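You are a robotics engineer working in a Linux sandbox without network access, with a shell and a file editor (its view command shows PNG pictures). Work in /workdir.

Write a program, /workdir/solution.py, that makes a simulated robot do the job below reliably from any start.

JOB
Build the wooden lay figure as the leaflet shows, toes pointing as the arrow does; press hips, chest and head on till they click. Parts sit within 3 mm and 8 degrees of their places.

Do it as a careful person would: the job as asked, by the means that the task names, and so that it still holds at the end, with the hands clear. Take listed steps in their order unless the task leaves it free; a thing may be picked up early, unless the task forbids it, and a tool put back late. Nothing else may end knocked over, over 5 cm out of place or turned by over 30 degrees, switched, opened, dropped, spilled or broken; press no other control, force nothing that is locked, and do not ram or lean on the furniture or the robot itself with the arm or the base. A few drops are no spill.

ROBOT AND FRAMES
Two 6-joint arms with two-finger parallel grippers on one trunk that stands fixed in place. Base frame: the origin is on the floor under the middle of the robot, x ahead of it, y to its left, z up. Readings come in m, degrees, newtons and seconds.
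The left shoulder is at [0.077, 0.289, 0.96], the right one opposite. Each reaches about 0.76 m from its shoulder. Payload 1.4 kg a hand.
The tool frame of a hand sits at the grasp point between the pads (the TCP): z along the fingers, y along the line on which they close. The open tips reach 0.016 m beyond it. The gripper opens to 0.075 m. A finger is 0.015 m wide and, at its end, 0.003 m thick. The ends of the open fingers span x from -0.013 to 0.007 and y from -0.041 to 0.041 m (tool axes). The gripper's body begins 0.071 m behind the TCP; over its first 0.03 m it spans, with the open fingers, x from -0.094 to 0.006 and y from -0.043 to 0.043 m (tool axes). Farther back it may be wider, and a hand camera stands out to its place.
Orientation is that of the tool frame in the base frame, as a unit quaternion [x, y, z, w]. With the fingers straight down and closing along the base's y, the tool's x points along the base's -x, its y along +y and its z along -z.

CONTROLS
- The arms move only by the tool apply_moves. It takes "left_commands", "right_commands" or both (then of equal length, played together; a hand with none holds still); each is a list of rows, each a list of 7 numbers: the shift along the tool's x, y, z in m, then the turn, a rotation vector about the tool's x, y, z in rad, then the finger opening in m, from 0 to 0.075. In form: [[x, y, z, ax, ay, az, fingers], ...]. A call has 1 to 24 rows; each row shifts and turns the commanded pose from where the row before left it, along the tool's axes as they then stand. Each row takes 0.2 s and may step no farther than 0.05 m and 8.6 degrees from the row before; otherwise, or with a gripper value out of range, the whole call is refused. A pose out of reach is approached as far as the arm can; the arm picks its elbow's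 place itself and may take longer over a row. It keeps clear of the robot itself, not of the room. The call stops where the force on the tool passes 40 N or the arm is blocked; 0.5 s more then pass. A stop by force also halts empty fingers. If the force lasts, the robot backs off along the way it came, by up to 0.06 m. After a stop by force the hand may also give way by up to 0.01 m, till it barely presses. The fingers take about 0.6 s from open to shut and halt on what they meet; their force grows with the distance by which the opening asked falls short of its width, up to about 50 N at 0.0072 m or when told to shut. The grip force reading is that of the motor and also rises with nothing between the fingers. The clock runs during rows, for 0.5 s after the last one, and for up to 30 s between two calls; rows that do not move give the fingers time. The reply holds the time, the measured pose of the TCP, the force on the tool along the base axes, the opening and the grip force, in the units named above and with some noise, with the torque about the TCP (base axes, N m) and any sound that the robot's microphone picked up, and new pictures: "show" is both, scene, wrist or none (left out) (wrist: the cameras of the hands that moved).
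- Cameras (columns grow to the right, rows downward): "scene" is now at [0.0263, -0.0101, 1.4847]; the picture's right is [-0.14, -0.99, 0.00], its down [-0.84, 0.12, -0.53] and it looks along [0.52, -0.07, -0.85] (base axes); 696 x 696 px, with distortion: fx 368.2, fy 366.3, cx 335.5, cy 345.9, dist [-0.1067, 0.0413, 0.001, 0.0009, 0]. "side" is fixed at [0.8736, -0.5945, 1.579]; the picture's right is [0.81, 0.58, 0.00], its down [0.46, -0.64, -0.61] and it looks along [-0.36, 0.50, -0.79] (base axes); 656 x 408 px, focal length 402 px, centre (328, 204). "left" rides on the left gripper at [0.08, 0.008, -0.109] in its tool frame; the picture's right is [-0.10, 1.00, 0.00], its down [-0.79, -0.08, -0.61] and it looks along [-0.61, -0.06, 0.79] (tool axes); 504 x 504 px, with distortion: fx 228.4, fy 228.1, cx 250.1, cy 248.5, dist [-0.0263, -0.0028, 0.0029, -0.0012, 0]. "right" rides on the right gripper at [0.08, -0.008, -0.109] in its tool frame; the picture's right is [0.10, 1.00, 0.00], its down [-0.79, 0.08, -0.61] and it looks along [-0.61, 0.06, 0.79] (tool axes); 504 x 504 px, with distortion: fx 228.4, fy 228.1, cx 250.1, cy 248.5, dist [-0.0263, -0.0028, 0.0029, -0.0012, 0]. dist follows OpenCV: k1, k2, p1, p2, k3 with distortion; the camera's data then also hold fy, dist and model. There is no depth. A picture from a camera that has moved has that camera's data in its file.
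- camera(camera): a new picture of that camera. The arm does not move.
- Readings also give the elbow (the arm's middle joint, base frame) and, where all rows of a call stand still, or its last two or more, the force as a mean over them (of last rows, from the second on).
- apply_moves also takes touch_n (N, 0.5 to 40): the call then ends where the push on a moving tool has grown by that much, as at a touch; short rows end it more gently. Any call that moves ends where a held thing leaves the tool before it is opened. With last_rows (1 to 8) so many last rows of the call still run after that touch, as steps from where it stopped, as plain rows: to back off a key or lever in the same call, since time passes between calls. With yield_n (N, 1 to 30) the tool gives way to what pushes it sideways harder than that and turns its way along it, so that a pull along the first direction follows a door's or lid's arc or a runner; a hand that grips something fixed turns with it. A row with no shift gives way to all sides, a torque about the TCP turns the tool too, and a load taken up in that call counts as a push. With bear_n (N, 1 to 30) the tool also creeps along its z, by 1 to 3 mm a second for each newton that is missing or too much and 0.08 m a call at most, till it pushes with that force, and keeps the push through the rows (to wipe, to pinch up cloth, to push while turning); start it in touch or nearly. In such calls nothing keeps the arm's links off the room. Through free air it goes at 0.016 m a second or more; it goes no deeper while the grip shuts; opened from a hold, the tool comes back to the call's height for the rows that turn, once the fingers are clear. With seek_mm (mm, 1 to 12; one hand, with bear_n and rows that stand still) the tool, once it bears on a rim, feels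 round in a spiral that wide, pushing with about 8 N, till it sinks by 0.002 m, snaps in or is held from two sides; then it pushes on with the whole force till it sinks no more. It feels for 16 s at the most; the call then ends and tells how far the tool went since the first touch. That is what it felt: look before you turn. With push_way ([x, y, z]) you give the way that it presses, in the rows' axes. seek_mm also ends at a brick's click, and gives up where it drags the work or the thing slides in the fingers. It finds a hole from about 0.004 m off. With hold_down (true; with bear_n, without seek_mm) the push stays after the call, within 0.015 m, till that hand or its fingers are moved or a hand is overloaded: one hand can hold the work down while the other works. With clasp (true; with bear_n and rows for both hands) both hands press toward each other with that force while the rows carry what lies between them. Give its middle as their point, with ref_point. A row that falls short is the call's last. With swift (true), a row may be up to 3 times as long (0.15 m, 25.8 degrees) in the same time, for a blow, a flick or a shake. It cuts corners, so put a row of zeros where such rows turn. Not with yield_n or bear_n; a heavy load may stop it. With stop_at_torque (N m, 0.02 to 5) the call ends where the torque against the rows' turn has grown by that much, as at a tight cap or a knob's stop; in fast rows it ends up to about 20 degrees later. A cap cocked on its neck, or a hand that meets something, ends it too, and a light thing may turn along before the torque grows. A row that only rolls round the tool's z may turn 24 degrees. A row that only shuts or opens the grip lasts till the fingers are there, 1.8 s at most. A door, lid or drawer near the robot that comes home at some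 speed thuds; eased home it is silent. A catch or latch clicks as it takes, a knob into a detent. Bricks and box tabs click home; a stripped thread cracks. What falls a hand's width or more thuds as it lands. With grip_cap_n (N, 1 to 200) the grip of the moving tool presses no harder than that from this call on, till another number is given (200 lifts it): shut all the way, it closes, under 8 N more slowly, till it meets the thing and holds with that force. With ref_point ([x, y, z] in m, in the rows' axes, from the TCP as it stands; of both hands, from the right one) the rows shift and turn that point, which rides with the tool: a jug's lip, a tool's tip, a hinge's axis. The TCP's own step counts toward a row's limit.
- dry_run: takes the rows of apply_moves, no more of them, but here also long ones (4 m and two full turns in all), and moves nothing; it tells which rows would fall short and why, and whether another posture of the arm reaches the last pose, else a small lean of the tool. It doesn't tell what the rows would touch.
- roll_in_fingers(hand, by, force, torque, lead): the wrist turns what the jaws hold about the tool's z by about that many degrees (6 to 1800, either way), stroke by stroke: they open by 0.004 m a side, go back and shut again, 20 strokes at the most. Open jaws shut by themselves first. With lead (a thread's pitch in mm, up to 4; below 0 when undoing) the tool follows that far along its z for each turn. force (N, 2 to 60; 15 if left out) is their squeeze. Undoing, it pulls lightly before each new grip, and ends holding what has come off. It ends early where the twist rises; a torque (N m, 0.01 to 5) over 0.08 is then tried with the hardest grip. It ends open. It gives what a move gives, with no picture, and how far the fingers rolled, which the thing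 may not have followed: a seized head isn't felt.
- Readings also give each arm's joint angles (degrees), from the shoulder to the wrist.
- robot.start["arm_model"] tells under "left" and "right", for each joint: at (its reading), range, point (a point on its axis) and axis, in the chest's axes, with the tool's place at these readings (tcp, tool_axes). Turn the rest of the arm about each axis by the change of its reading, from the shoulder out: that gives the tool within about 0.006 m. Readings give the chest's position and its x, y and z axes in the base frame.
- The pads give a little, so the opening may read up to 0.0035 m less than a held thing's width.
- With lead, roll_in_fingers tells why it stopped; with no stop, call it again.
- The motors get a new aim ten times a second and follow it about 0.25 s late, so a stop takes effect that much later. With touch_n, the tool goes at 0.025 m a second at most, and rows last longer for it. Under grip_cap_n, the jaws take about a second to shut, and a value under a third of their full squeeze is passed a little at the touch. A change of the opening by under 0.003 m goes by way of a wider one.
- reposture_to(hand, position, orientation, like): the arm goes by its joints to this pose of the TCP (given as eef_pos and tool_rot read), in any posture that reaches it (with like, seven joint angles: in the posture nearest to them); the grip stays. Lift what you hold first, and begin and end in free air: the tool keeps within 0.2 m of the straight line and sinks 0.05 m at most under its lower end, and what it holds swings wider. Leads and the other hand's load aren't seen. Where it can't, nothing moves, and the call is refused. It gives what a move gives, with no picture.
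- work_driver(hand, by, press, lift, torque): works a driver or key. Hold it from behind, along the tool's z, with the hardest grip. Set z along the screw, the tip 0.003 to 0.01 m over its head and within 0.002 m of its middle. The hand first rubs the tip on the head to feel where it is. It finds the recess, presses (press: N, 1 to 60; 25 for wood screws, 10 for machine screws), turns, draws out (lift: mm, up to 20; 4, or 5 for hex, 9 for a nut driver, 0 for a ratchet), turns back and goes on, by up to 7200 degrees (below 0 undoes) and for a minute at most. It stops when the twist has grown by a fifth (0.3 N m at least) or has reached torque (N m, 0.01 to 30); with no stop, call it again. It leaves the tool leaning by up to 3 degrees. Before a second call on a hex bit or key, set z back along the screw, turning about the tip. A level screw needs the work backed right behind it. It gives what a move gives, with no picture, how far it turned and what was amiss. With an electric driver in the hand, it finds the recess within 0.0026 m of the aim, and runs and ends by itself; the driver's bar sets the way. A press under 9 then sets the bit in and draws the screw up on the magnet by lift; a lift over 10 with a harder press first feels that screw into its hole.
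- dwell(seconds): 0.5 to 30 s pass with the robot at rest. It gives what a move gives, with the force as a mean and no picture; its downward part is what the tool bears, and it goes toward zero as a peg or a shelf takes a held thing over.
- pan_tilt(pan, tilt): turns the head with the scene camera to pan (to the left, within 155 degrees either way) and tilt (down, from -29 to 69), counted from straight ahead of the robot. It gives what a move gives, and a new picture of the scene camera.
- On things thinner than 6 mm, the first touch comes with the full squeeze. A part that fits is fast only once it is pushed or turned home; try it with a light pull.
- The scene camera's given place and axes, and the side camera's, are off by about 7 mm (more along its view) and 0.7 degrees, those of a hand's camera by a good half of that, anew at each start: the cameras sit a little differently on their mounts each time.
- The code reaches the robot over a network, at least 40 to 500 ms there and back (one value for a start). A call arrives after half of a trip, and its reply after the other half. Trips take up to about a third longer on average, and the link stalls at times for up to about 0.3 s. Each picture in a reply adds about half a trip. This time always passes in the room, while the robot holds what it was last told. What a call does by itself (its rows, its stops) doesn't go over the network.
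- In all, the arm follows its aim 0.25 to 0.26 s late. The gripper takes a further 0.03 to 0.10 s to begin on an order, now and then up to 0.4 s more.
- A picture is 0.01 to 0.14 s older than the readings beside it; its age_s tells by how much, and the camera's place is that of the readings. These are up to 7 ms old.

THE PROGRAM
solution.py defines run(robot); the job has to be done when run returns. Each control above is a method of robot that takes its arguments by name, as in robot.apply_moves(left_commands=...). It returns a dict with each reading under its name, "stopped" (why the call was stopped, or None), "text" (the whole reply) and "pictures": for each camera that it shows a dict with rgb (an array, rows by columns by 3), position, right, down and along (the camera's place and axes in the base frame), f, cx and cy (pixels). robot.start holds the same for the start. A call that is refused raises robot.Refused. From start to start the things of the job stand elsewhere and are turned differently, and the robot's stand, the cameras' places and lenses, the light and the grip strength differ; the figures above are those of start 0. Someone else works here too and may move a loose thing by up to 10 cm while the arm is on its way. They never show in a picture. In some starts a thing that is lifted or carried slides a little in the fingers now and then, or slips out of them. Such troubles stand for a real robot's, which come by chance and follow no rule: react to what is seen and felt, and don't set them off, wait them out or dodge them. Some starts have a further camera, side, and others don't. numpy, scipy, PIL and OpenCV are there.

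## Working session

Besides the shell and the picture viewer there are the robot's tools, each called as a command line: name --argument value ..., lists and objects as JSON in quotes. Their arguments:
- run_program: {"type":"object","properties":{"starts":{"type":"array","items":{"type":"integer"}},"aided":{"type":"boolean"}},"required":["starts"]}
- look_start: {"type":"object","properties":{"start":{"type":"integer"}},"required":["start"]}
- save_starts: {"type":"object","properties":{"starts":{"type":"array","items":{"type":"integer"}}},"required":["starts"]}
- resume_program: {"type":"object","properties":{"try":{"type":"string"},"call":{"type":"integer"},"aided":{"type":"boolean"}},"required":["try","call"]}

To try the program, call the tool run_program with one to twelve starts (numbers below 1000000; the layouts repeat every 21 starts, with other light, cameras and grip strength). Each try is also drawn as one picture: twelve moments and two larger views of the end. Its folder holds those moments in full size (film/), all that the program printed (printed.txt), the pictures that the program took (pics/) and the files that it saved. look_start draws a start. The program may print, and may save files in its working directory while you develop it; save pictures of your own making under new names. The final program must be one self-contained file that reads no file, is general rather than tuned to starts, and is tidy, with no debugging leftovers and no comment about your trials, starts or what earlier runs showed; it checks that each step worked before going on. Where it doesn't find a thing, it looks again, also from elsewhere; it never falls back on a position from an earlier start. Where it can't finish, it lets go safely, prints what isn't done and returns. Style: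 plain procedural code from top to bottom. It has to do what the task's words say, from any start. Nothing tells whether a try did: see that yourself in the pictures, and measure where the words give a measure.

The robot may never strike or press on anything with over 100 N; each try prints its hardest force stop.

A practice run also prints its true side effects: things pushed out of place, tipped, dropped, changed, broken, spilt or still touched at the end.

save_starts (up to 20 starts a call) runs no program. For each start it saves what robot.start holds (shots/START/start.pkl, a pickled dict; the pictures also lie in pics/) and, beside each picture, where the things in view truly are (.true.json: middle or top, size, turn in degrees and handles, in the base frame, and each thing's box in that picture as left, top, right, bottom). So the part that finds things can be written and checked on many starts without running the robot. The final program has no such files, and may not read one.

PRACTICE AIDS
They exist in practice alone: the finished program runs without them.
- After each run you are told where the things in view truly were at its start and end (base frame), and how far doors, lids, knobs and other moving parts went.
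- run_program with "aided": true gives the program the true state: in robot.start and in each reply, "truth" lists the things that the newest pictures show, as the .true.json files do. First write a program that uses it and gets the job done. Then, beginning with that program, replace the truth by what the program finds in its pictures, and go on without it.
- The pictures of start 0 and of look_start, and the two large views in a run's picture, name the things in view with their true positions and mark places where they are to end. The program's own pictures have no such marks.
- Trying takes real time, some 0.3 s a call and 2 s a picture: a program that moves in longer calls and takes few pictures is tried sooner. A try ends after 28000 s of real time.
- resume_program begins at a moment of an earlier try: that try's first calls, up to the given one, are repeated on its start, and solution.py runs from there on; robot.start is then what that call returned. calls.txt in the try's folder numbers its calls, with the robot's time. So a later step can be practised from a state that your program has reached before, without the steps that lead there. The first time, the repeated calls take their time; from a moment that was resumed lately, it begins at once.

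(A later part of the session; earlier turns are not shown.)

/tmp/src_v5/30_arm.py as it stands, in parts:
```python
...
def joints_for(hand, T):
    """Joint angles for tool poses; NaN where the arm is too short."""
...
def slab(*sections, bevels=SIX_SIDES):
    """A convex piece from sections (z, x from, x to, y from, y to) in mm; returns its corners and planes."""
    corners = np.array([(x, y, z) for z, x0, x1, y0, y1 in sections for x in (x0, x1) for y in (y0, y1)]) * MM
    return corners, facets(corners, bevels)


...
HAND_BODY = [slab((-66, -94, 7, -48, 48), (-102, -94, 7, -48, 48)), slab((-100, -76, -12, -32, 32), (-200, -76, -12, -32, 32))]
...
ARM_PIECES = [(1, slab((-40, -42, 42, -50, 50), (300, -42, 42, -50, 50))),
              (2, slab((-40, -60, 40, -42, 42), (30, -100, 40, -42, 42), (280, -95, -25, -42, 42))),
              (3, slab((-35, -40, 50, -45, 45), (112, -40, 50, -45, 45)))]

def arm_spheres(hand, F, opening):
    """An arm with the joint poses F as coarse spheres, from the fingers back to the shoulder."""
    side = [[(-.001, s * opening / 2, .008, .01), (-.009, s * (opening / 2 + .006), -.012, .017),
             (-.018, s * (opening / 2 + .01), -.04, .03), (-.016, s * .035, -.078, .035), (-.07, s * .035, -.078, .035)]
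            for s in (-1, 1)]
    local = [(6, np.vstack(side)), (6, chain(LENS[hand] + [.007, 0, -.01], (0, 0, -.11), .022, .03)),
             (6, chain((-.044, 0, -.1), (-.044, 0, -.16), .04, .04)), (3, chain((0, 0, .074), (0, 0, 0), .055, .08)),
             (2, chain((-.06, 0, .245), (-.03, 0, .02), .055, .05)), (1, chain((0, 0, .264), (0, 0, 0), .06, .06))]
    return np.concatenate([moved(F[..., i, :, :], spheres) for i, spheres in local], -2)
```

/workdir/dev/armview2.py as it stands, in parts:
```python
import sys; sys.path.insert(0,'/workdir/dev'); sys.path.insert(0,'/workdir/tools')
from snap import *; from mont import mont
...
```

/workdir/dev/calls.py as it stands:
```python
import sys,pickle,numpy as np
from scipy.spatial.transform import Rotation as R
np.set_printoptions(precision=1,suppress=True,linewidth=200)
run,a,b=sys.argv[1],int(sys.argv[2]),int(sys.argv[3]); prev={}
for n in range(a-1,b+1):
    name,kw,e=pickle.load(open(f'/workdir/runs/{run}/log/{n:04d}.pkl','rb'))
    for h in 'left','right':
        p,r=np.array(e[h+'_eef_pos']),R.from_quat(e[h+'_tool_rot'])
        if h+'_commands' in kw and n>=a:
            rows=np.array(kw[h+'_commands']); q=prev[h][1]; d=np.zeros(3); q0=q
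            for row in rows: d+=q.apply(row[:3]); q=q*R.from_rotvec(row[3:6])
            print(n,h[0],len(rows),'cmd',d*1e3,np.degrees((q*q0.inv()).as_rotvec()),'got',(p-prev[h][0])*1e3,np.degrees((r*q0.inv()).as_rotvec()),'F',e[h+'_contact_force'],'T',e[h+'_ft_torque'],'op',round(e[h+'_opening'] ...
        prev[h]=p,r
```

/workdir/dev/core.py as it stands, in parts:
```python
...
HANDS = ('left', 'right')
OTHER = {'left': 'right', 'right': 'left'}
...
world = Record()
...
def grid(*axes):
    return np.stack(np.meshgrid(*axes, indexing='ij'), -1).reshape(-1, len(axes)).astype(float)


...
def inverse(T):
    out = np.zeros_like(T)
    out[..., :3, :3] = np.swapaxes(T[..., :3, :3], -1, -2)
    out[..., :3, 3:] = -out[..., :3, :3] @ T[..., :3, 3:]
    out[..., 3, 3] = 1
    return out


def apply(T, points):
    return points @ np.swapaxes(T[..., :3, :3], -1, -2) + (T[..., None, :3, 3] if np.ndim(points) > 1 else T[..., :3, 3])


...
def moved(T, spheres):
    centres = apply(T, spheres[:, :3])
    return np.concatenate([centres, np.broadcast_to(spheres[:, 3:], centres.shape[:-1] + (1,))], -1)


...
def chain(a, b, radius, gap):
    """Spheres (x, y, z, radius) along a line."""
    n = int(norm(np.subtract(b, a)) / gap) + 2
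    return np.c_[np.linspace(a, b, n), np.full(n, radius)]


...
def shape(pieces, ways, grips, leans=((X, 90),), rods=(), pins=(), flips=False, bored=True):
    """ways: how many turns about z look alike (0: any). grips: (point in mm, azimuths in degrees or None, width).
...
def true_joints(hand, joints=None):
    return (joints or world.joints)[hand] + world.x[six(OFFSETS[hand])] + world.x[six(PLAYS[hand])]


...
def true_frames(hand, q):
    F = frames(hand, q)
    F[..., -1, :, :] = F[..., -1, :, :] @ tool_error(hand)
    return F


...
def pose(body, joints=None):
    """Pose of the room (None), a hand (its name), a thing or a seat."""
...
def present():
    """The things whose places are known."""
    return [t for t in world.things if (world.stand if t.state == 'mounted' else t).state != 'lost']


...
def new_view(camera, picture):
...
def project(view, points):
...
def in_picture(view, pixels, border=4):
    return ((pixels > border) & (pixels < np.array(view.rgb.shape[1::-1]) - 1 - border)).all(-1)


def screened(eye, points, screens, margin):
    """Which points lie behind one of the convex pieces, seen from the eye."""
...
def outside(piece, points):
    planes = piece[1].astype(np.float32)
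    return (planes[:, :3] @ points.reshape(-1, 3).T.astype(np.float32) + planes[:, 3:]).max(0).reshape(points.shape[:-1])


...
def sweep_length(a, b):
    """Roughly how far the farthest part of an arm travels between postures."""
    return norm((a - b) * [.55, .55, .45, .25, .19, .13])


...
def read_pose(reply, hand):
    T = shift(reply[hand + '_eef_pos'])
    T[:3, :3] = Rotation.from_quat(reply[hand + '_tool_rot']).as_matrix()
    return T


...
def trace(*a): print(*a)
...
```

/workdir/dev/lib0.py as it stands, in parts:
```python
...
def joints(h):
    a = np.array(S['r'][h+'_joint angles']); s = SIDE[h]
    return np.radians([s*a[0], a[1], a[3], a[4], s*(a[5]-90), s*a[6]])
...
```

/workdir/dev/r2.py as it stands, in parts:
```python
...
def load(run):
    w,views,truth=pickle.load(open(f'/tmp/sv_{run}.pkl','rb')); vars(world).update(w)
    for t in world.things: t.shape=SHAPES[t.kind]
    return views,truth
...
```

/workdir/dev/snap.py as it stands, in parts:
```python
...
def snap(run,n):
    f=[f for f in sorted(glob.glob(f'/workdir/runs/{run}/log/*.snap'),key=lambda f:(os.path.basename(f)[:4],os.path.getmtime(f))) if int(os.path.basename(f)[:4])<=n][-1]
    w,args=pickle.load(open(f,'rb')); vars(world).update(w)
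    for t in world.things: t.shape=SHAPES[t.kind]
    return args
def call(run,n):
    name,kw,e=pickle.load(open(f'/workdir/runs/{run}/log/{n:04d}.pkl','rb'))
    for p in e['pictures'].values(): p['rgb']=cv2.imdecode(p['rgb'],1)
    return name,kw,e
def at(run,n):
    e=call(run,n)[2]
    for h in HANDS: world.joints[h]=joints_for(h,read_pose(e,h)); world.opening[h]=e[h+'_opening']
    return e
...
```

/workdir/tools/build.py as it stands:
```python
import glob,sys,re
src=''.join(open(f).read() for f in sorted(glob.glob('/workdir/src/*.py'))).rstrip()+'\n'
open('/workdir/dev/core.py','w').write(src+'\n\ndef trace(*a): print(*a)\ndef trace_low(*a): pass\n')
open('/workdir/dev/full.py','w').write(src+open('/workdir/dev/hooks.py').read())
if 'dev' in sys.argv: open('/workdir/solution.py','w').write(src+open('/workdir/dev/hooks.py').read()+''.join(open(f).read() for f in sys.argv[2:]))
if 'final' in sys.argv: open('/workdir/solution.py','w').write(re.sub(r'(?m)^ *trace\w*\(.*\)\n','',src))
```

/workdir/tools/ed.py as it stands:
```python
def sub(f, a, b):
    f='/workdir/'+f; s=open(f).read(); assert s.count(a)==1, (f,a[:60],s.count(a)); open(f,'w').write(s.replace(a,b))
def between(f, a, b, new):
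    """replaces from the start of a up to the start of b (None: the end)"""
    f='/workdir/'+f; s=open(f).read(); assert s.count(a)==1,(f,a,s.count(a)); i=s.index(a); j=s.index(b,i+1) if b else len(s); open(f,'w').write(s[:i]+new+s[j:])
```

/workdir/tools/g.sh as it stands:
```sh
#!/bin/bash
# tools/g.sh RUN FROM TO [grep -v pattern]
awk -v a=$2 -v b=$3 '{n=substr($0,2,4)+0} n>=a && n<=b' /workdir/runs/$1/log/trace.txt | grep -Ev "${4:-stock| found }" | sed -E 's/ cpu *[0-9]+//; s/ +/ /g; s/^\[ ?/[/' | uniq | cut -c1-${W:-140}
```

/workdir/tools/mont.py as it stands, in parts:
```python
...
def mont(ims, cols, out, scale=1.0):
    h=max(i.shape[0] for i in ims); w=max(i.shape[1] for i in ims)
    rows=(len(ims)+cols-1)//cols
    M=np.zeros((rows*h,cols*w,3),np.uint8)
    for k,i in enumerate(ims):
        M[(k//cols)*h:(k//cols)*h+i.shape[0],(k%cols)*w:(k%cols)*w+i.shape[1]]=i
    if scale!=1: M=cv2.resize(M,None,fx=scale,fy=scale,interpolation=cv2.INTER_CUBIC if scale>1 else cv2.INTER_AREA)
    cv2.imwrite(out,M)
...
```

View /workdir/view/a.png

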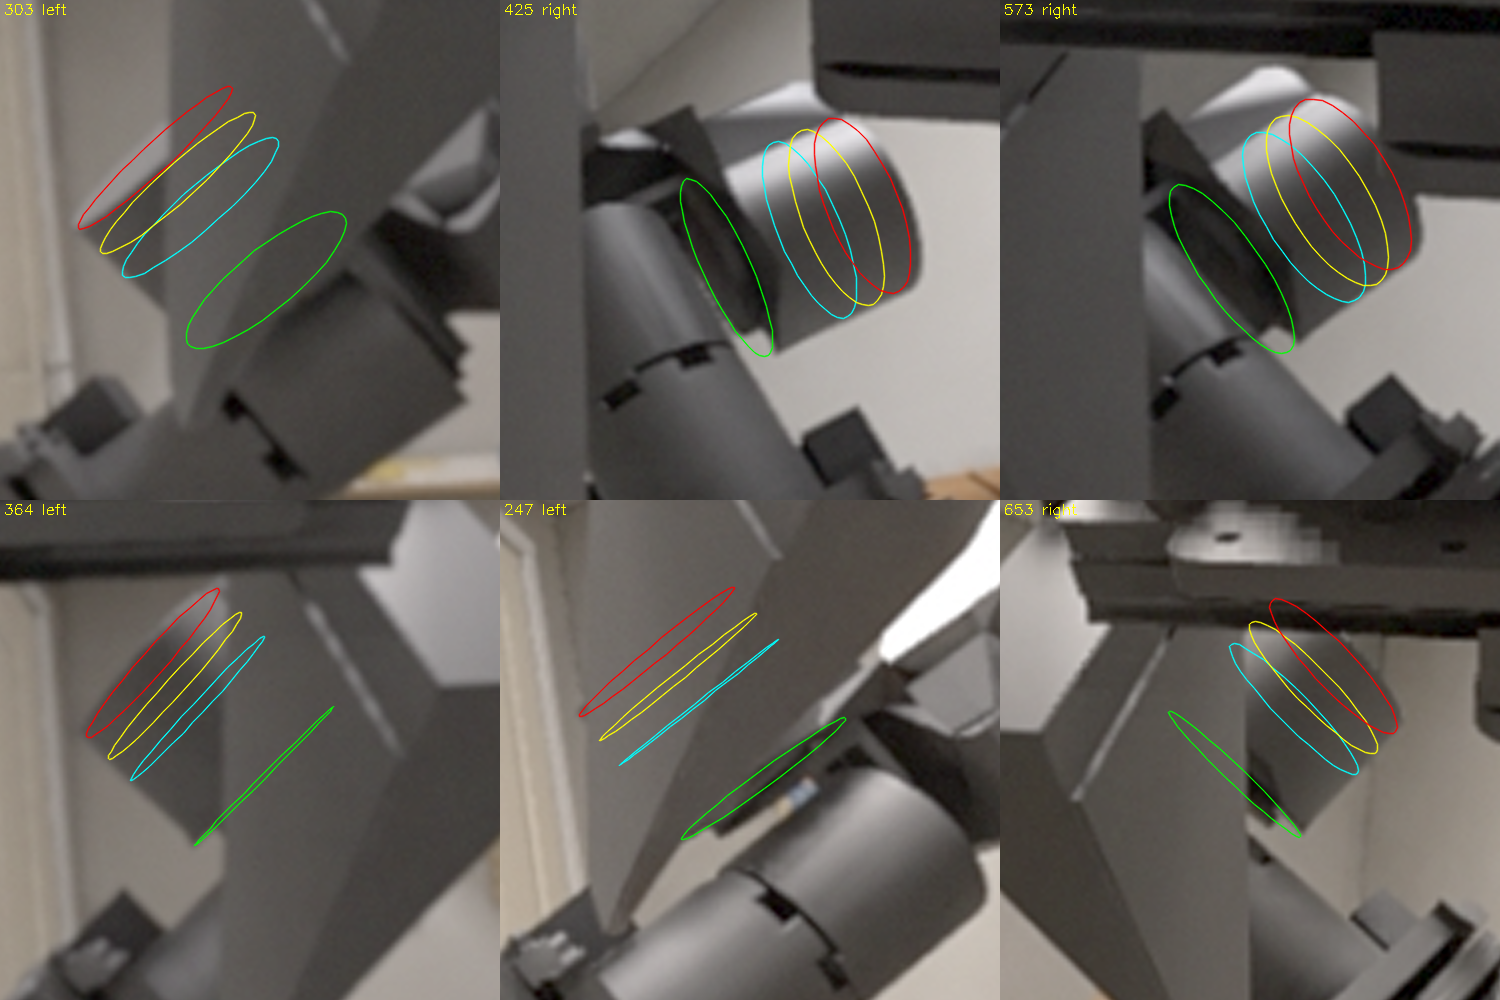

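```bash
cd /workdir; python - <<'E'
import sys; sys.path.insert(0,'tools')
from ed import *
sub('src/30_arm.py',"""              (3, slab((-35, -40, 50, -45, 45), (112, -40, 50, -45, 45)))]""",
"""              (3, slab((-35, -35, 35, -45, 45), (10, -65, 35, -45, 45), (45, -85, 35, -35, 35), (112, -40, 35, -45, 45))),
              (3, slab(*[(z, -95, -35, -y, y) for z, y in ((43, 13), (61, 31), (87, 31), (105, 13))]))]""")
sub('src/30_arm.py',"""(3, chain((0, 0, .074), (0, 0, 0), .055, .08)),""","""(3, np.array([(0, 0, .074, .055), (-.065, 0, .07, .044), (0, 0, 0, .055)])),""")
E
python tools/build.py; cat > dev/armview3.py <<'E'
import sys; sys.path.insert(0,'/workdir/dev'); sys.path.insert(0,'/workdir/tools')
from snap import *; from mont import mont
import glob
ims=[]; cand=[]
for run in ('026_start0','026_start3','026_start6'):
  for f in sorted(glob.glob(f'/workdir/runs/{run}/log/*_left.jpg')+glob.glob(f'/workdir/runs/{run}/log/*_right.jpg'))[::2]:
    n=int(os.path.basename(f)[:4]); c=f.split('_')[-1][:-4]
    if n<100: continue
    snap(run,n); e=at(run,n)
    if c not in e['pictures']: continue
    v=new_view(c,e['pictures'][c]); o=OTHER[c]; F=true_frames(o,true_joints(o))
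    pts=apply(F[3],grid([-.09,-.04,0,.05],[0],[-.06,-.03,0,.04])); vis=in_picture(v,project(v,pts)[0])&(project(v,pts)[1]>.05)&~screened(v.T[:3,3],pts,[s for s in v.screens if np.allclose(s[0],pose(c))],0.)
    cand.append((vis.sum(),run,n,c))
cand.sort(reverse=True); used=[]
for s,run,n,c in cand:
    if any(r==run and abs(n-m)<25 for r,m in used): continue
    used.append((run,n)); snap(run,n); e=at(run,n)
    v=new_view(c,e['pictures'][c]); im=(255*(v.rgb[...,::-1]/255.)**.6).astype(np.uint8).copy()
    k=2.5; im=cv2.resize(im,None,fx=k,fy=k,interpolation=cv2.INTER_CUBIC)
    F=true_frames(OTHER[c],true_joints(OTHER[c]))
    for (i,piece),col in zip(ARM_PIECES+[(6,HAND_BODY[1])],[(0,255,0),(255,255,0),(0,255,255),(0,0,255),(255,0,255)]):
        px,d=project(v,apply(F[i],piece[0]))
        if d.min()>.03: cv2.polylines(im,[cv2.convexHull(np.int32(px*k))],True,col,1,cv2.LINE_AA)
    cx,cy=np.int32(project(v,apply(F[3],np.array([[-.02,0,.02]])))[0][0]*k)
    im=np.pad(im,((300,300),(300,300),(0,0)))[cy+50:cy+550,cx+50:cx+550][::-1,::-1].copy()
    cv2.putText(im,f'{run[-1]} {n} {c} {s}',(3,14),0,.5,(0,255,255),1); ims.append(im)
    if len(ims)==6: break
mont(ims,3,'/workdir/view/a.png',1)
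E
cd /tmp/rp; python /workdir/dev/armview3.py
```

```text
(no output)
```

View /workdir/view/a.png

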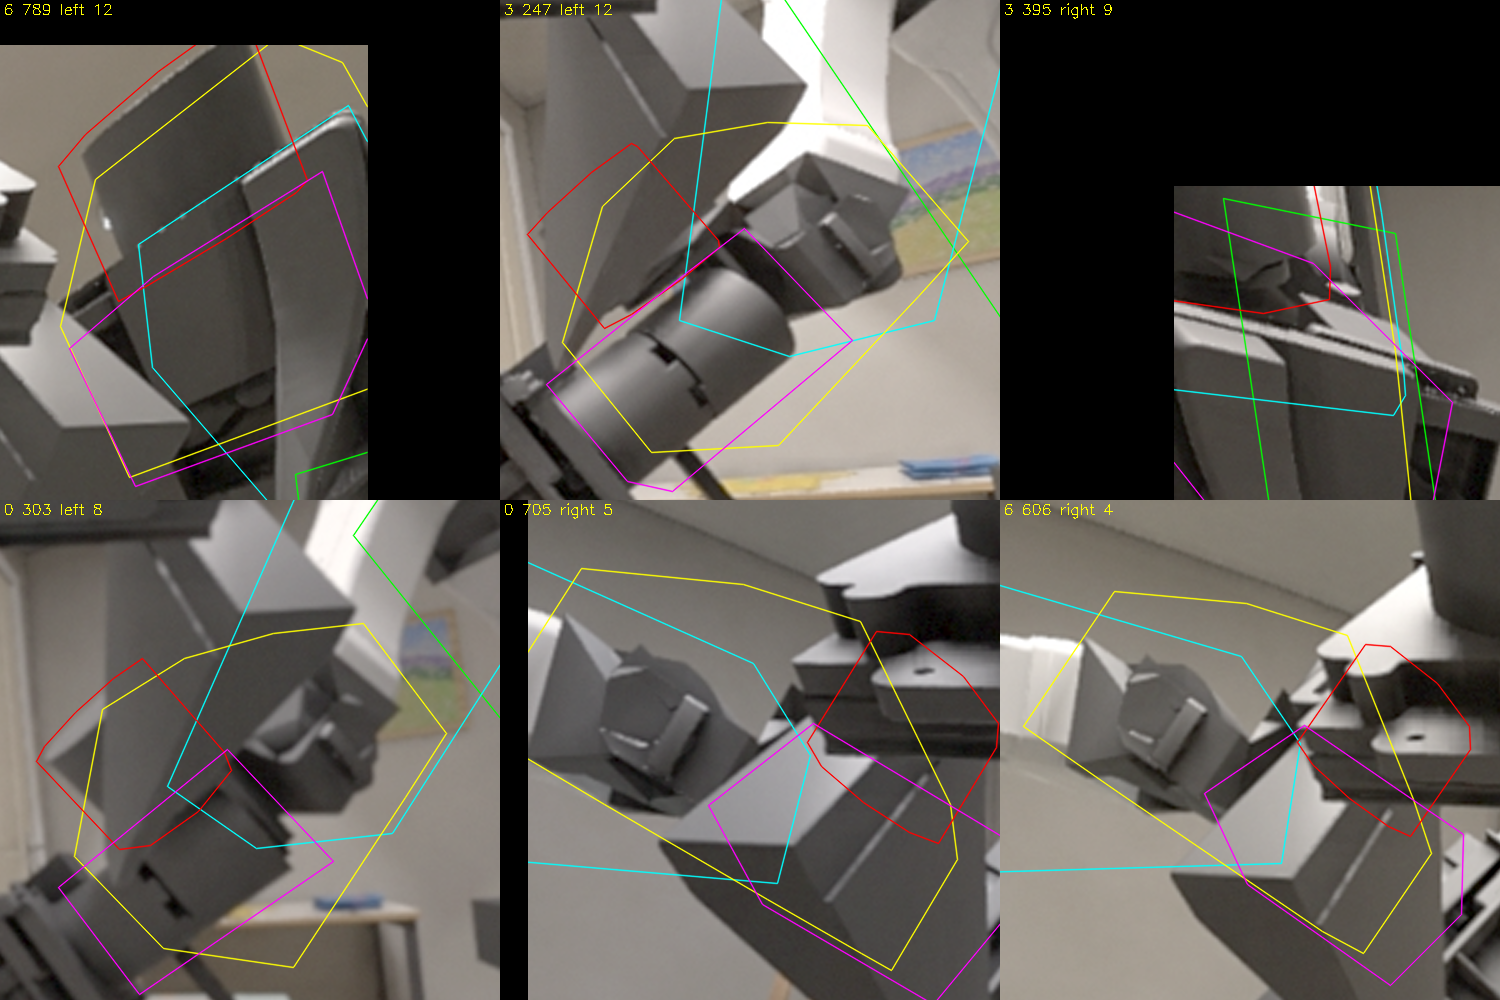

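```bash
cd /workdir; python - <<'E'
import sys; sys.path.insert(0,'tools')
from ed import *
sub('src/30_arm.py',"""(3, slab((-35, -35, 35, -45, 45), (10, -65, 35, -45, 45), (45, -85, 35, -35, 35), (112, -40, 35, -45, 45))),""",
"""(3, slab((-35, -42, 42, -45, 45), (112, -42, 42, -45, 45))),""")
sub('src/30_arm.py',"((43, 13), (61, 31), (87, 31), (105, 13))","((35, 15), (58, 31), (87, 31), (105, 13))")
E
python tools/build.py; cat > dev/motor.py <<'E'
import sys; sys.path.insert(0,'/workdir/dev')
from snap import *
import glob
for d in sorted(glob.glob(f'/workdir/runs/{sys.argv[1]}*')):
    run=os.path.basename(d); ns=sorted(int(os.path.basename(f)[:4]) for f in glob.glob(d+'/log/*.pkl'))
    snaps={int(os.path.basename(f)[:4]) for f in glob.glob(d+'/log/*.snap')}; prev=None; out=[]
    for n in ns:
        if n-1 in snaps or n==0:
            try: snap(run,max(n-1,min(snaps)))
            except Exception as ex: continue
        name,kw,e=pickle.load(open(f'{d}/log/{n:04d}.pkl','rb'))
        for h in HANDS: world.joints[h]=joints_for(h,read_pose(e,h)); world.opening[h]=e[h+'_opening']
        now={h:true_joints(h).copy() for h in HANDS}; note=''
        if prev and n>45:
            for h in HANDS:
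                if sweep_length(prev[h],now[h])>.12 and len(kw.get(h+'_commands',[]))>9: qs=now[h][None]
                else: qs=np.linspace(prev[h],now[h],8)
                F=true_frames(h,qs)[:,3]
                for t in present():
                    if t.state=='held': continue
                    s=moved(inverse(F)@pose(t),t.shape.spheres); g=(outside(ARM_PIECES[3][1],s[...,:3])-s[...,3]).min()
                    if g<.002: note+=f' {h[0]}-{t.kind}{g*1e3:.0f}'
        heard=e.get('heard') or ''
        if note or 'pop' in str(heard) or e.get('stopped'): out.append(f"{n}{note} {heard if heard else ''}{' STOP' if e.get('stopped') else ''}".strip())
        prev=now
    print(run,'; '.join(out)[:900])
E
cd /tmp/rp; python /workdir/dev/motor.py 026
```

```text
026_start0 75 r-stand0; 76 r-stand-3; 77 r-stand-4; 78 r-stand-4; 79 r-stand-5; 80 r-stand-5; 81 r-stand-8; 82 r-stand-8; 203 r-stand-2; 204 r-stand-4; 205 r-stand-4; 206 r-stand-4; 207 r-stand-2; 208 r-stand-3; 209 r-stand-3; 210 r-stand-4; 211 r-stand-4; 212 r-stand-4; 213 r-stand-5; 661 pop, snap; 725 pop; 841 l-chest-4 l-upper arm-1 l-forearm-7 pop; 993 l-chest-2 l-upper arm-2 l-forearm-5 l-hand-8 pop; 1083  STOP; 1112 l-forearm1 l-hand-0
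026_start1 614 pop; 646 pop; 678 pop
026_start2 77  STOP; 765 r-forearm1; 766 r-forearm1; 767 r-forearm1; 768 r-forearm-0
026_start3 701 l-upper arm0; 702 l-upper arm-0; 703 l-upper arm-0
026_start4 142 thud STOP; 619 pop, snap; 793 pop; 839 pop
026_start5 683 pop; 745 pop; 777 r-hand-4 r-forearm2; 778 r-hand-4 r-forearm1; 808 r-chest2 r-hand-5 r-forearm0; 809 r-chest2 r-hand-5 r-forearm0
026_start6 561 pop, snap; 792 r-chest1 r-forearm-3 r-hand1; 793 r-chest1 r-forearm-3 r-hand1; 794 r-chest1 r-forearm-3 r-hand2; 795 r-chest1 r-forearm-3 r-hand1; 797 l-chest2 l-hand1 l-forearm-2; 798 l-chest1 l-hand0 l-forearm-2; 799 l-chest1 l-hand0 l-forearm-2
026_start7 576 pop; 651 pop; 850 r-forearm1 r-hand2; 851 r-forearm1 r-hand2; 852 r-forearm1 r-hand2; 853 r-forearm-0 r-hand1; 858 r-forearm-0 r-hand-0; 859 r-forearm-0 r-hand-0; 860 r-forearm-0 r-hand0; 861 r-forearm-0 r-hand-0; 863 l-upper arm-1; 864 l-upper arm-1; 865 l-upper arm-1
026_start9 748 pop; 815 l-chest-3 l-forearm2; 861 l-chest-8 l-upper arm-4 l-forearm-9; 862 l-chest-8 l-upper arm-4 l-forearm-9
```

```bash
cd /workdir; cat > dev/hands.py <<'E'
import sys; sys.path.insert(0,'/workdir/dev')
from snap import *
import glob,re
for pre in sys.argv[1:]:
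  for d in sorted(glob.glob(f'/workdir/runs/{pre}*')):
    run=os.path.basename(d); lines=open(d+'/log/trace.txt').read().split('\n')
    for f in sorted(glob.glob(d+'/log/*_pick.snap')):
        n=int(os.path.basename(f)[:4]); w,args=pickle.load(open(f,'rb'))
        if args[0].kind!='hand' or args[1].rest is not None: continue
        m=args[1]; az=np.degrees(np.arcsin(abs(m.hold[0,1])))
        seg=[l for l in lines if l and l[0]=='[' and int(l[1:5])>=n]
        ends=[i for i,l in enumerate(seg) if re.search(r' (pick|mend|recover) ',l+' ') and int(l[1:5])>n]; seg=seg[:ends[0]] if ends else seg
        ops=[re.search(r'open ([\d.]+)',l).group(1) for l in seg if ' open ' in l]; seated=[l.split('seated hand')[1] for l in seg if 'seated hand' in l]
        print(run[-7:],n,m.hand,f'off flat {az:.0f} tilt {np.degrees(np.arccos(-m.hold[2,2])):.0f} cost {m.cost:.1f}','open',ops[:1],ops[-1:],len(ops),seated)
E
cd /tmp/rp; python /workdir/dev/hands.py 026 025 024 2>&1 | tail -40
```

```text
_start0 946 left off flat 75 tilt 45 cost 1.3 open ['15.8'] ['15.8'] 4 [' [-0.72  0.74]', ' [-0.79  2.46]']
_start2 685 right off flat 90 tilt 30 cost 1.1 open ['16.8'] ['16.8'] 4 [' [-0.59 -1.79]', ' [-1.41 -0.52]']
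_start2 718 left off flat 30 tilt 55 cost 3.6 open ['13.5'] ['13.5'] 7 [' [-1.41 -0.52]', ' [-1.59 -0.85]', ' [-1.48 -1.08]']
_start3 630 left off flat 90 tilt 49 cost 0.9 open ['16.6'] ['16.6'] 4 [' [-0.84 -0.55]', ' [-1.66 -3.3 ]']
_start3 662 right off flat 75 tilt 49 cost 1.1 open ['16.5'] ['16.5'] 4 [' [-1.66 -3.3 ]', ' [-0.97 -1.25]', ' [-1.7   0.47]']
_start4 750 left off flat 90 tilt 49 cost 0.9 open ['17.2'] ['16.0'] 4 [' [-0.7  -3.19]', ' [ -1.65 -21.09]']
_start5 631 right off flat 90 tilt 49 cost 1.0 open ['16.7'] ['16.7'] 7 [' [-0.83  2.52]', ' [-1.04  4.22]']
_start5 721 left off flat 60 tilt 55 cost 3.6 open ['13.2'] ['12.6'] 5 [' [-1.25 -7.35]']
_start6 706 right off flat 75 tilt 38 cost 1.0 open ['16.5'] ['16.5'] 4 [' [-1.05  0.04]', ' [-1.41 -0.01]']
_start6 757 left off flat 90 tilt 49 cost 0.9 open ['16.9'] ['16.9'] 4 [' [-0.65  0.05]', ' [-1.07  1.21]']
_start7 761 right off flat 75 tilt 38 cost 1.1 open ['16.0'] ['16.0'] 4 [' [-0.73  2.53]', ' [-1.81 12.03]']
_start7 814 left off flat 60 tilt 55 cost 3.0 open ['15.4'] ['15.4'] 4 [' [-1.9   2.68]', ' [-0.6 -0.1]', ' [-1.83 -3.6 ]']
_start9 707 right off flat 75 tilt 49 cost 1.0 open ['16.3'] ['15.6'] 4 [' [-0.63 -2.53]', ' [-1.26 -8.23]']
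_start0 582 right off flat 75 tilt 55 cost 3.6 open ['16.5'] ['16.5'] 6 [' [-0.69 -1.01]', ' [-1.   -1.58]']
_start0 645 left off flat 90 tilt 49 cost 1.1 open ['17.0'] ['17.0'] 8 [' [-0.61 -0.16]', ' [-0.94 -0.23]']
_start0 580 right off flat 75 tilt 55 cost 3.6 open [] [] 0 []
```

```bash
cd /workdir; ls shots | tr '\n' ' '; ls shots/0 shots/0/pics; python - <<'E'
import json,glob,numpy as np,os
for s in sorted(map(int,os.listdir('shots'))):
    if s>20: continue
    things={}
    for f in glob.glob(f'shots/{s}/pics/*.true.json'):
        d=json.load(open(f)); d=d if isinstance(d,list) else d.get('things',d)
        for t in d: things[t['name']]=t
    out=[]
    for n,t in things.items():
        p=t.get('middle') or t.get('top')
        if p is None or any(k in n for k in ('leaflet','mat','table')): continue
        r=min(np.hypot(p[0]-.06,p[1]-sy) for sy in (.3,-.3)); out.append((round(r,3),n,np.round(p[:2],2).tolist()))
    out.sort(); print(s,out[-3:],'near',min((o[2][0],o[1],o[2][1]) for o in out))
E
cat dev/ks.py
```

```text
0 1 10 11 12 13 14 15 16 17 18 19 2 3 4 5 6 7 8 9 shots/0:
pics
start.pkl

shots/0/pics:
000_left.json
000_left.png
000_left.true.json
000_right.json
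000_right.png
000_right.true.json
000_scene.json
000_scene.png
000_scene.true.json
000_side.json
000_side.png
000_side.true.json
# kinematic dry run of the whole job on surveyed layouts
import sys,time; sys.path.insert(0,'/workdir/dev')
from r2 import *
F=full; F._D.save=False; S=Record(width=0,t=0,log=[],on=None)
def send(rows,**o):
    S.t+=.8+.2*len(next(iter(rows.values())))
    for h in rows:
        q=joints_for(h,world.sent[h]); assert np.isfinite(q).all(); world.joints[h]=q+USUAL_SAG; world.opening[h]=world.grip[h] or S.width
    return world.reply
def look(*c): S.t+=1.2; return []
F.send=send; F.look=look; F.refit=lambda *a:[]; F.support=lambda *a:(99,1); F.take_command=lambda h:None; F.take_stock=lambda t:F.go_home(*HANDS)
_c=F.command; F.command=lambda h,q,push=None:_c(h,q,np.zeros(3))
_g=F.glide
def glide(h,t,learn=0.,push=None,pace=1.):
    if push is not None and norm(push)>5 and open_joints()>0: world.sounds.append('snap')
    return _g(h,t,learn,push,pace)
F.glide=glide
_gr=F.grip
def grip(t,m,*d): S.width=m.width; return _gr(t,m,*d)
F.grip=grip
def trace(*a):
    if a[0]=='pick': x=a[2].split(); S.log.append(f"{a[1].split('@')[0][:4]}:{x[0][0]}{float(x[2]):.0f}"+'R'*('REST' in a[2]))
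    elif a[0]=='press with': S.log.append(f'P{a[1][0]}{a[2][2]:.0f}')
    elif a[0]=='stand to': S.log.append(str(a[1][:2]))
    elif a[0]=='CAUGHT':
        S.log.append(f'!!{a[1]}')
        if len([x for x in S.log if x[:2]=='!!'])>=int(os.environ.get('E',2)): raise SystemExit
    elif a[0]=='SETBACK' and 'v' in sys.argv: S.log.append(f'!{a[1]}')
    if 'v' in sys.argv: print(*a)
F.trace=trace; F.print=lambda *a:None
def start(run):
    load(run); world.stand=world.things[0]; world.steps=leaflet_steps(); world.sounds=[]; world.surveyed=True; world.reviewed=False
    for t in world.things: t.step=None; t.doubted=False; t.failures=[]; t.removals=0
    world.robot=Fake; world.reply={'left_contact_force':0,'right_contact_force':0}; world.grip={h:WIDEST for h in HANDS}; world.push={h:np.zeros(3) for h in HANDS}
    world.joints={h:HOME[h].copy() for h in HANDS}; world.aim=dict(world.joints); world.sent={h:frames(h,HOME[h])[-1] for h in HANDS}; world.opening=dict(world.grip); S.log=[]; S.t=0
if __name__=='__main__':
    for s in [a for a in sys.argv[1:] if a!='v']:
        run=[r for r in RUNS if r.endswith('start'+s)][0]; start(run); t0=time.time()
        try: F.work()
        except SystemExit: pickle.dump({k:v for k,v in vars(world).items() if k not in('robot','reply')},open(f'/tmp/ks_{s}.pkl','wb'))
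        print(s,f'cpu {time.time()-t0:.0f} sim {S.t:.0f}',sum(st.thing is not None for st in world.steps),' '.join(S.log),flush=True)Traceback (most recent call last):
  File "<stdin>", line 13, in <module>
ValueError: min() iterable argument is empty
```

```bash
cd /workdir; head -c 700 shots/0/pics/000_scene.true.json; echo; cat dev/r2.py | head -30; ls runs | tr '\n' ' ' | cut -c1-1500
```

```text
{"time_s": 0.0, "things": [{"name": "figure stand", "centre": [0.558, 0.063, 0.82], "size": [0.124, 0.124, 0.163], "yaw": 174.0, "tilt": 0, "foot_top_z": [0.739, 0.902], "box": [254, 277, 305, 349]}, {"name": "waist ball", "centre": [0.474, -0.109, 0.746], "size": [0.027, 0.027, 0.014], "yaw": 147.0, "tilt": 0, "foot_top_z": [0.739, 0.753], "box": [349, 341, 360, 351]}, {"name": "wooden foot", "centre": [0.448, 0.022, 0.745], "size": [0.018, 0.042, 0.013], "yaw": -137.0, "tilt": 0, "foot_top_z": [0.739, 0.752], "box": [293, 356, 307, 371]}, {"name": "wooden shin", "centre": [0.455, 0.082, 0.763], "size": [0.017, 0.017, 0.049], "yaw": 85.0, "tilt": 0, "foot_top_z": [0.739, 0.788], "box": [270
import sys,time; sys.path.insert(0,'/workdir/dev')
from r1 import *; from cu import zoom
def load(run):
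    w,views,truth=pickle.load(open(f'/tmp/sv_{run}.pkl','rb')); vars(world).update(w)
    for t in world.things: t.shape=SHAPES[t.kind]
    return views,truth
if __name__=='__main__':
  ims=[]
  for run,x,y in [('011_start1',.364,.337),('011_start1',.57,.46),('011_start1',.36,-.27),('011_start2',.56,.4),('011_start7',.31,.33),('011_start16',.2,.12),('011_start10',None,'waist'),('011_start14',None,'waist')]:
    views,truth=load(run)
    c=np.array([x,y,.745]) if x else pose(next(t for t in world.things if t.kind==y))[:3,3]
    t=min(present(),key=lambda t:norm(pose(t)[:2,3]-c[:2])); near=norm(pose(t)[:2,3]-c[:2])<.03
    if near: c=apply(pose(t),t.shape.middle)
    vs=sorted([v for v in views if visible(v,c[None]).all()],key=lambda v:-sharpness(v,c))[:4]; row=[]
    for v in vs:
        o=outline(v,apply(pose(t),t.shape.points)) if near else None
        row+=[zoom(v,c,26,4,marks=[(o.pixels,(0,255,0))] if o else [],text=f'{run[4:]} {v.camera[0]} {sharpness(v,c):.0f}'),zoom(v,c,26,4,1,img=255-v.material[BARE])]
    ims+=row+[np.zeros_like(ims[0] if ims else row[0])]*(8-len(row))
  mont(ims,8,'/workdir/view/a.png')
002_start0 003_start0 004_start0 004_start13 004_start4 005_start0 006_start0 007_start0 007_start5 008_start0 008_start5 009_start15 009_start4 009_start5 010_start15 010_start4 010_start5 011_start1 011_start10 011_start12 011_start14 011_start16 011_start2 011_start3 011_start6 011_start7 011_start8 012_start0 012_start15 012_start4 012_start5 012_start9 013_start0 013_start15 013_start4 013_start9 014_start0 015_start0 016_start0 017_start0 018_start0 019_start0 020_start0 021_start0 022_start0 023_start0 023_start4 024_start0 025_start0 026_start0 026_start1 026_start2 026_start3 026_start4 026_start5 026_start6 026_start7 026_start9 027_start7 
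```

```bash
cd /workdir; python - <<'E'
import json,glob,numpy as np,os
for s in range(20):
    things={}
    for f in glob.glob(f'shots/{s}/pics/*.true.json'):
        for t in json.load(open(f))['things']:
            if 'centre' in t and any(k in t['name'] for k in ('wooden','ball','figure')): things[t['name'],tuple(t['centre'])]=t
    out=[]
    for (n,p),t in things.items():
        r=min(np.hypot(p[0]-.06,p[1]-sy) for sy in (.3,-.3)); out.append((round(r,3),n.replace('wooden ',''),np.round(p[:2],2).tolist(),t['tilt']))
    out.sort(); print(s,len(out),[(float(o[0]),o[1]) for o in out[-3:]],'near',min((o[2][0],o[1],o[2][1]) for o in out),'tilted',[(o[1],o[3],float(o[0])) for o in out if o[3]>10])
E
```

```text
0 16 [(0.659, 'shin'), (0.675, 'hand'), (0.694, 'hand')] near (0.39, 'knee ball', -0.07) tilted []
1 16 [(0.587, 'figure stand'), (0.64, 'hand'), (0.665, 'upper arm')] near (0.35, 'forearm', -0.11) tilted [('knee ball', 102, 0.53)]
2 16 [(0.54, 'forearm'), (0.584, 'knee ball'), (0.651, 'knee ball')] near (0.37, 'shin', -0.09) tilted [('foot', 95, 0.513)]
3 16 [(0.589, 'forearm'), (0.594, 'forearm'), (0.644, 'shin')] near (0.32, 'upper arm', -0.21) tilted []
4 16 [(0.555, 'thigh'), (0.561, 'knee ball'), (0.569, 'knee ball')] near (0.35, 'foot', 0.1) tilted []
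5 16 [(0.557, 'shin'), (0.6, 'hand'), (0.611, 'forearm')] near (0.32, 'foot', 0.11) tilted []
6 16 [(0.576, 'hand'), (0.631, 'waist ball'), (0.641, 'forearm')] near (0.36, 'knee ball', 0.1) tilted []
7 16 [(0.52, 'figure stand'), (0.54, 'thigh'), (0.578, 'forearm')] near (0.31, 'foot', 0.33) tilted []
8 16 [(0.635, 'forearm'), (0.643, 'upper arm'), (0.722, 'forearm')] near (0.42, 'knee ball', 0.26) tilted []
9 16 [(0.511, 'shin'), (0.535, 'thigh'), (0.61, 'hand')] near (0.33, 'foot', 0.31) tilted []
10 16 [(0.577, 'hand'), (0.58, 'upper arm'), (0.582, 'shin')] near (0.38, 'forearm', -0.46) tilted [('waist ball', 38, 0.406)]
11 16 [(0.592, 'knee ball'), (0.615, 'waist ball'), (0.62, 'foot')] near (0.37, 'forearm', -0.51) tilted []
12 16 [(0.539, 'upper arm'), (0.564, 'waist ball'), (0.632, 'hand')] near (0.33, 'shin', 0.46) tilted [('forearm', 94, 0.346)]
13 16 [(0.598, 'forearm'), (0.601, 'hand'), (0.609, 'knee ball')] near (0.41, 'foot', 0.29) tilted []
14 15 [(0.546, 'hand'), (0.558, 'upper arm'), (0.58, 'thigh')] near (0.31, 'knee ball', -0.04) tilted [('waist ball', 42, 0.538)]
15 16 [(0.592, 'knee ball'), (0.605, 'figure stand'), (0.641, 'upper arm')] near (0.4, 'upper arm', -0.18) tilted []
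16 16 [(0.572, 'forearm'), (0.572, 'upper arm'), (0.735, 'upper arm')] near (0.2, 'foot', 0.12) tilted []
17 16 [(0.59, 'shin'), (0.602, 'foot'), (0.632, 'shin')] near (0.36, 'foot', -0.11) tilted []
18 16 [(0.528, 'figure stand'), (0.58, 'hand'), (0.6, 'foot')] near (0.35, 'shin', -0.06) tilted []
19 16 [(0.622, 'knee ball'), (0.638, 'foot'), (0.703, 'waist ball')] near (0.41, 'shin', -0.04) tilted []
```

```bash
cd /workdir; tools/g.sh 026_start4 780 796; tools/g.sh 026_start9 736 750; tools/g.sh 026_start5 672 686; cd /tmp/rp; python /workdir/dev/calls.py 026_start4 789 794; python /workdir/dev/calls.py 026_start9 744 749;  python /workdir/dev/calls.py 026_start5 679 684
```

```text
[783 1752s] fit l+r hand 43/1.00 stand 0/0.00
[783 1752s] seated hand [ -1.65 -21.09]
[783 1752s] mend hand seat [0.412, 0.076, 1.052]
[786 1763s] fit r hand 29/0.90 stand 0/0.00
[789 1769s] fit r hand 33/0.82 stand 0/0.00
[790 1772s] miss [-0.98 -0.39 -0.74]
[793 1775s] ['heard: pop'] None
[794 1781s] seat hand@[0.413, 0.075, 1.053] lean28 hand seat [0.413, 0.075, 1.052] 
[738 1800s] fit l+r hand 52/1.00 stand 0/0.00
[738 1800s] seated hand [-1.26 -8.23]
[738 1800s] mend hand seat [0.45, -0.081, 1.051]
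[741 1812s] fit l hand 28/1.00 stand 0/0.00
[744 1819s] fit l hand 32/1.00 stand 0/0.00
[745 1822s] miss [ 0.66 -0.6 0.87]
[748 1824s] ['heard: pop'] None
[749 1829s] seat hand@[0.451, -0.082, 1.051] lean28 hand seat [0.449, -0.082, 1.051] 
[674 1518s] fit l hand 28/1.00 stand 0/0.00
[677 1525s] fit l hand 31/1.00 stand 0/0.00
[678 1528s] miss [-1.42 1.49 -0.11]
[679 1529s] miss [ 0.16 -0.87 0.6 ]
[683 1534s] ['heard: pop'] None
[683 1536s] seat hand@[0.485, -0.054, 1.051] lean28 hand seat [0.486, -0.054, 1.052] 
[686 1540s] fit l+r hand 30/1.00 stand 0/0.00 hips 0/0.00 chest 17/1.00 head 50/1.00
[686 1540s] seated hand [-1.69 -4.06]
[686 1540s] press hips seat [0.486, 0.02, 0.889]
[686 1540s] press with left [ 0.07 90. 65. 9. ]
789 r 1 cmd [0. 0. 0.] [0. 0. 0.] got [0. 0. 0.] [ 0.  -0.1 -0. ] F [-1.1, -1.4, 0.7] T [0.01, 0.02, -0.01] op 29.0 
790 r 9 cmd [10.2  5.3 -3. ] [ 0.2 -0.5 -0.7] got [ 9.9  5.5 -2.1] [ 0.5 -0.5 -0.5] F [-1.9, -0.4, -0.7] T [0.0, 0.01, -0.03] op 29.0 
791 r 1 cmd [0. 0. 0.] [0. 0. 0.] got [0.6 0.4 0.8] [-0.1 -0.3  0.1] F [-1.2, -0.2, -0.5] T [-0.01, 0.02, 0.0] op 19.6 
792 r 1 cmd [0. 0. 0.] [0. 0. 0.] got [ 0.1 -0.1  0.1] [0. 0. 0.] F [-0.7, -1.1, 0.0] T [0.0, 0.02, 0.01] op 13.0 
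793 r 15 cmd [ 4.2  1.3 -0. ] [ 1.5 11.1 20.4] got [ 4.8  1.4 -0.1] [ 1.5 10.9 19.9] F [-1.2, -1.0, 0.1] T [0.01, -0.01, -0.01] op 13.0 pop
794 r 6 cmd [-3.7  0.2  1.5] [-0.   0.7  0.5] got [-2.4  0.9  0.2] [-0.2  0.7  0.9] F [-0.3, -0.7, -0.8] T [0.02, -0.05, 0.0] op 13.0 
744 l 1 cmd [0. 0. 0.] [0. 0. 0.] got [ 0.   0.  -0.1] [ 0.   0.  -0.1] F [-0.5, 0.5, 0.5] T [0.04, 0.02, 0.0] op 27.9 
745 l 10 cmd [  3.7 -10.1  -7.1] [ 0.2  0.  -0.4] got [  3.5 -10.6  -9.3] [ 0.2  0.2 -0.6] F [-1.3, 1.0, -0.9] T [-0.01, 0.0, -0.01] op 27.9 
746 l 1 cmd [0. 0. 0.] [ 0. -0.  0.] got [ 0.9 -0.1 -0.8] [0.1 0.  0.2] F [-1.1, 1.1, -0.8] T [0.0, 0.0, -0.02] op 19.0 
747 l 1 cmd [0. 0. 0.] [0. 0. 0.] got [ 0.1 -0.4  0.5] [-0.1 -0.  -0.2] F [-1.8, 0.8, -0.5] T [-0.03, 0.01, -0.01] op 13.6 
748 l 10 cmd [ 0.8 -0.4 -1.5] [ 0.4 -4.3  7.5] got [ 2.2 -1.2 -1.6] [ 0.5 -4.5  7.7] F [0.8, -1.3, 1.0] T [-0.01, 0.02, 0.01] op 13.6 pop
749 l 5 cmd [-1.5  0.7  0.7] [-0.1  0.2 -0. ] got [-0.7  0.9  0.2] [-0.1  0.2 -0.1] F [0.2, 0.0, 0.2] T [-0.02, -0.06, 0.01] op 13.6 
679 l 5 cmd [-1.3  0.4 -1.2] [-0.1  0.2 -0.1] got [-1.6 -0.8 -2.3] [-0.2  0.5 -0.6] F [0.9, -1.0, 0.7] T [-0.01, 0.01, 0.0] op 28.7 
680 l 1 cmd [0. 0. 0.] [0. 0. 0.] got [ 0.   0.  -0.1] [ 0.1 -0.1  0.3] F [1.0, -0.3, 0.7] T [0.01, -0.02, 0.0] op 19.7 
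681 l 1 cmd [0. 0. 0.] [0. 0. 0.] got [ 0.  -0.2 -0.1] [-0.1  0.1  0.2] F [0.7, -0.3, 1.2] T [0.0, 0.02, 0.01] op 13.5 
682 l 8 cmd [0.3 1.2 0.5] [-2.   1.  -3.2] got [0.5 1.6 1.1] [-1.8  0.9 -2.6] F [-1.0, 0.3, 0.1] T [0.02, 0.03, 0.0] op 13.5 
683 l 4 cmd [-0.2  0.2  0.4] [-0.1 -0.  -0.5] got [-1.1 -0.4  0.2] [-0.3  0.1 -0.8] F [0.0, 0.2, 0.5] T [0.02, -0.01, 0.03] op 13.5 pop
684 l 1 cmd [0. 0. 0.] [0. 0. 0.] got [-0.4 -0.3  0.1] [-0.   0.1 -0.4] F [-0.8, 0.5, 0.8] T [0.0, 0.03, 0.02] op 26.4 
```

```bash
cd /workdir; for s in 1 2 3 4 5 6 7 9; do echo "== $s: $(grep -E 'seated foot|inspect foot|mend foot|foot is not|foot cannot' runs/026_start$s/log/trace.txt | sed -E 's/^\[ *([0-9]+).*cpu *[0-9]+\] */\1 /; s/ seat \[.*//; s/seated foot//; s/ +/ /g; s/SETBACK the//; s/CAUGHT.*//' | uniq | tr '\n' ';' | cut -c1-600)"; done
```

```text
== 1: 102 inspect foot;108 [-1.44 31.84];108 mend foot;122 [-0.01 -0.19];150 [-0.19 -2.34];
== 2: 117 [0.41 0.25];225 [0.09 1.88];762 inspect foot;767 [0.18 1.97];767 inspect foot;772 [-0.13 3.49];
== 3: 95 [ 0.57 -0.13];156 [ 0.19 -8.18];156 inspect foot;161 [ 0.11 -9.71];161 mend foot;175 [ 0.3 -1.55];693 inspect foot;698 [-0.14 0.98];698 inspect foot;703 [ 0.42 -2.72];
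== 4: 230 [ 0.21 -0.86];244  foot is not where it should be;244 ;287 [ 0.17 -1.78];
== 5: 85 [-0.61 5.2 ];85 inspect foot;91 [-0.31 5.48];91 mend foot;106 [-0.08 -0.81];132 [-0.17 3.41];
== 6: 95 [-0.01 1.59];198 [0.09 1.3 ];789 inspect foot;794 [0.24 1.83];794 inspect foot;799 [0.17 0.98];
== 7: 112 [0.04 1.77];198 [-0.22 1.16];847 inspect foot;852 [0.26 5.37];852 mend foot;852  mounted foot cannot be gripped;852 ;857 inspect foot;860 [0.21 3.62];860 inspect foot;865 [0.19 1.73];
== 9: 96 [-0.39 -4.68];96 inspect foot;103 [ 0.16 -6.25];103 mend foot;117 [-0.1 -0.98];187 [ 3.84 16.71];187 inspect foot;193  foot is not where it should be;193 ;226 inspect foot;230  foot is not where it should be;230 ;263 inspect foot;268 [ 0.02 -9.54];
```

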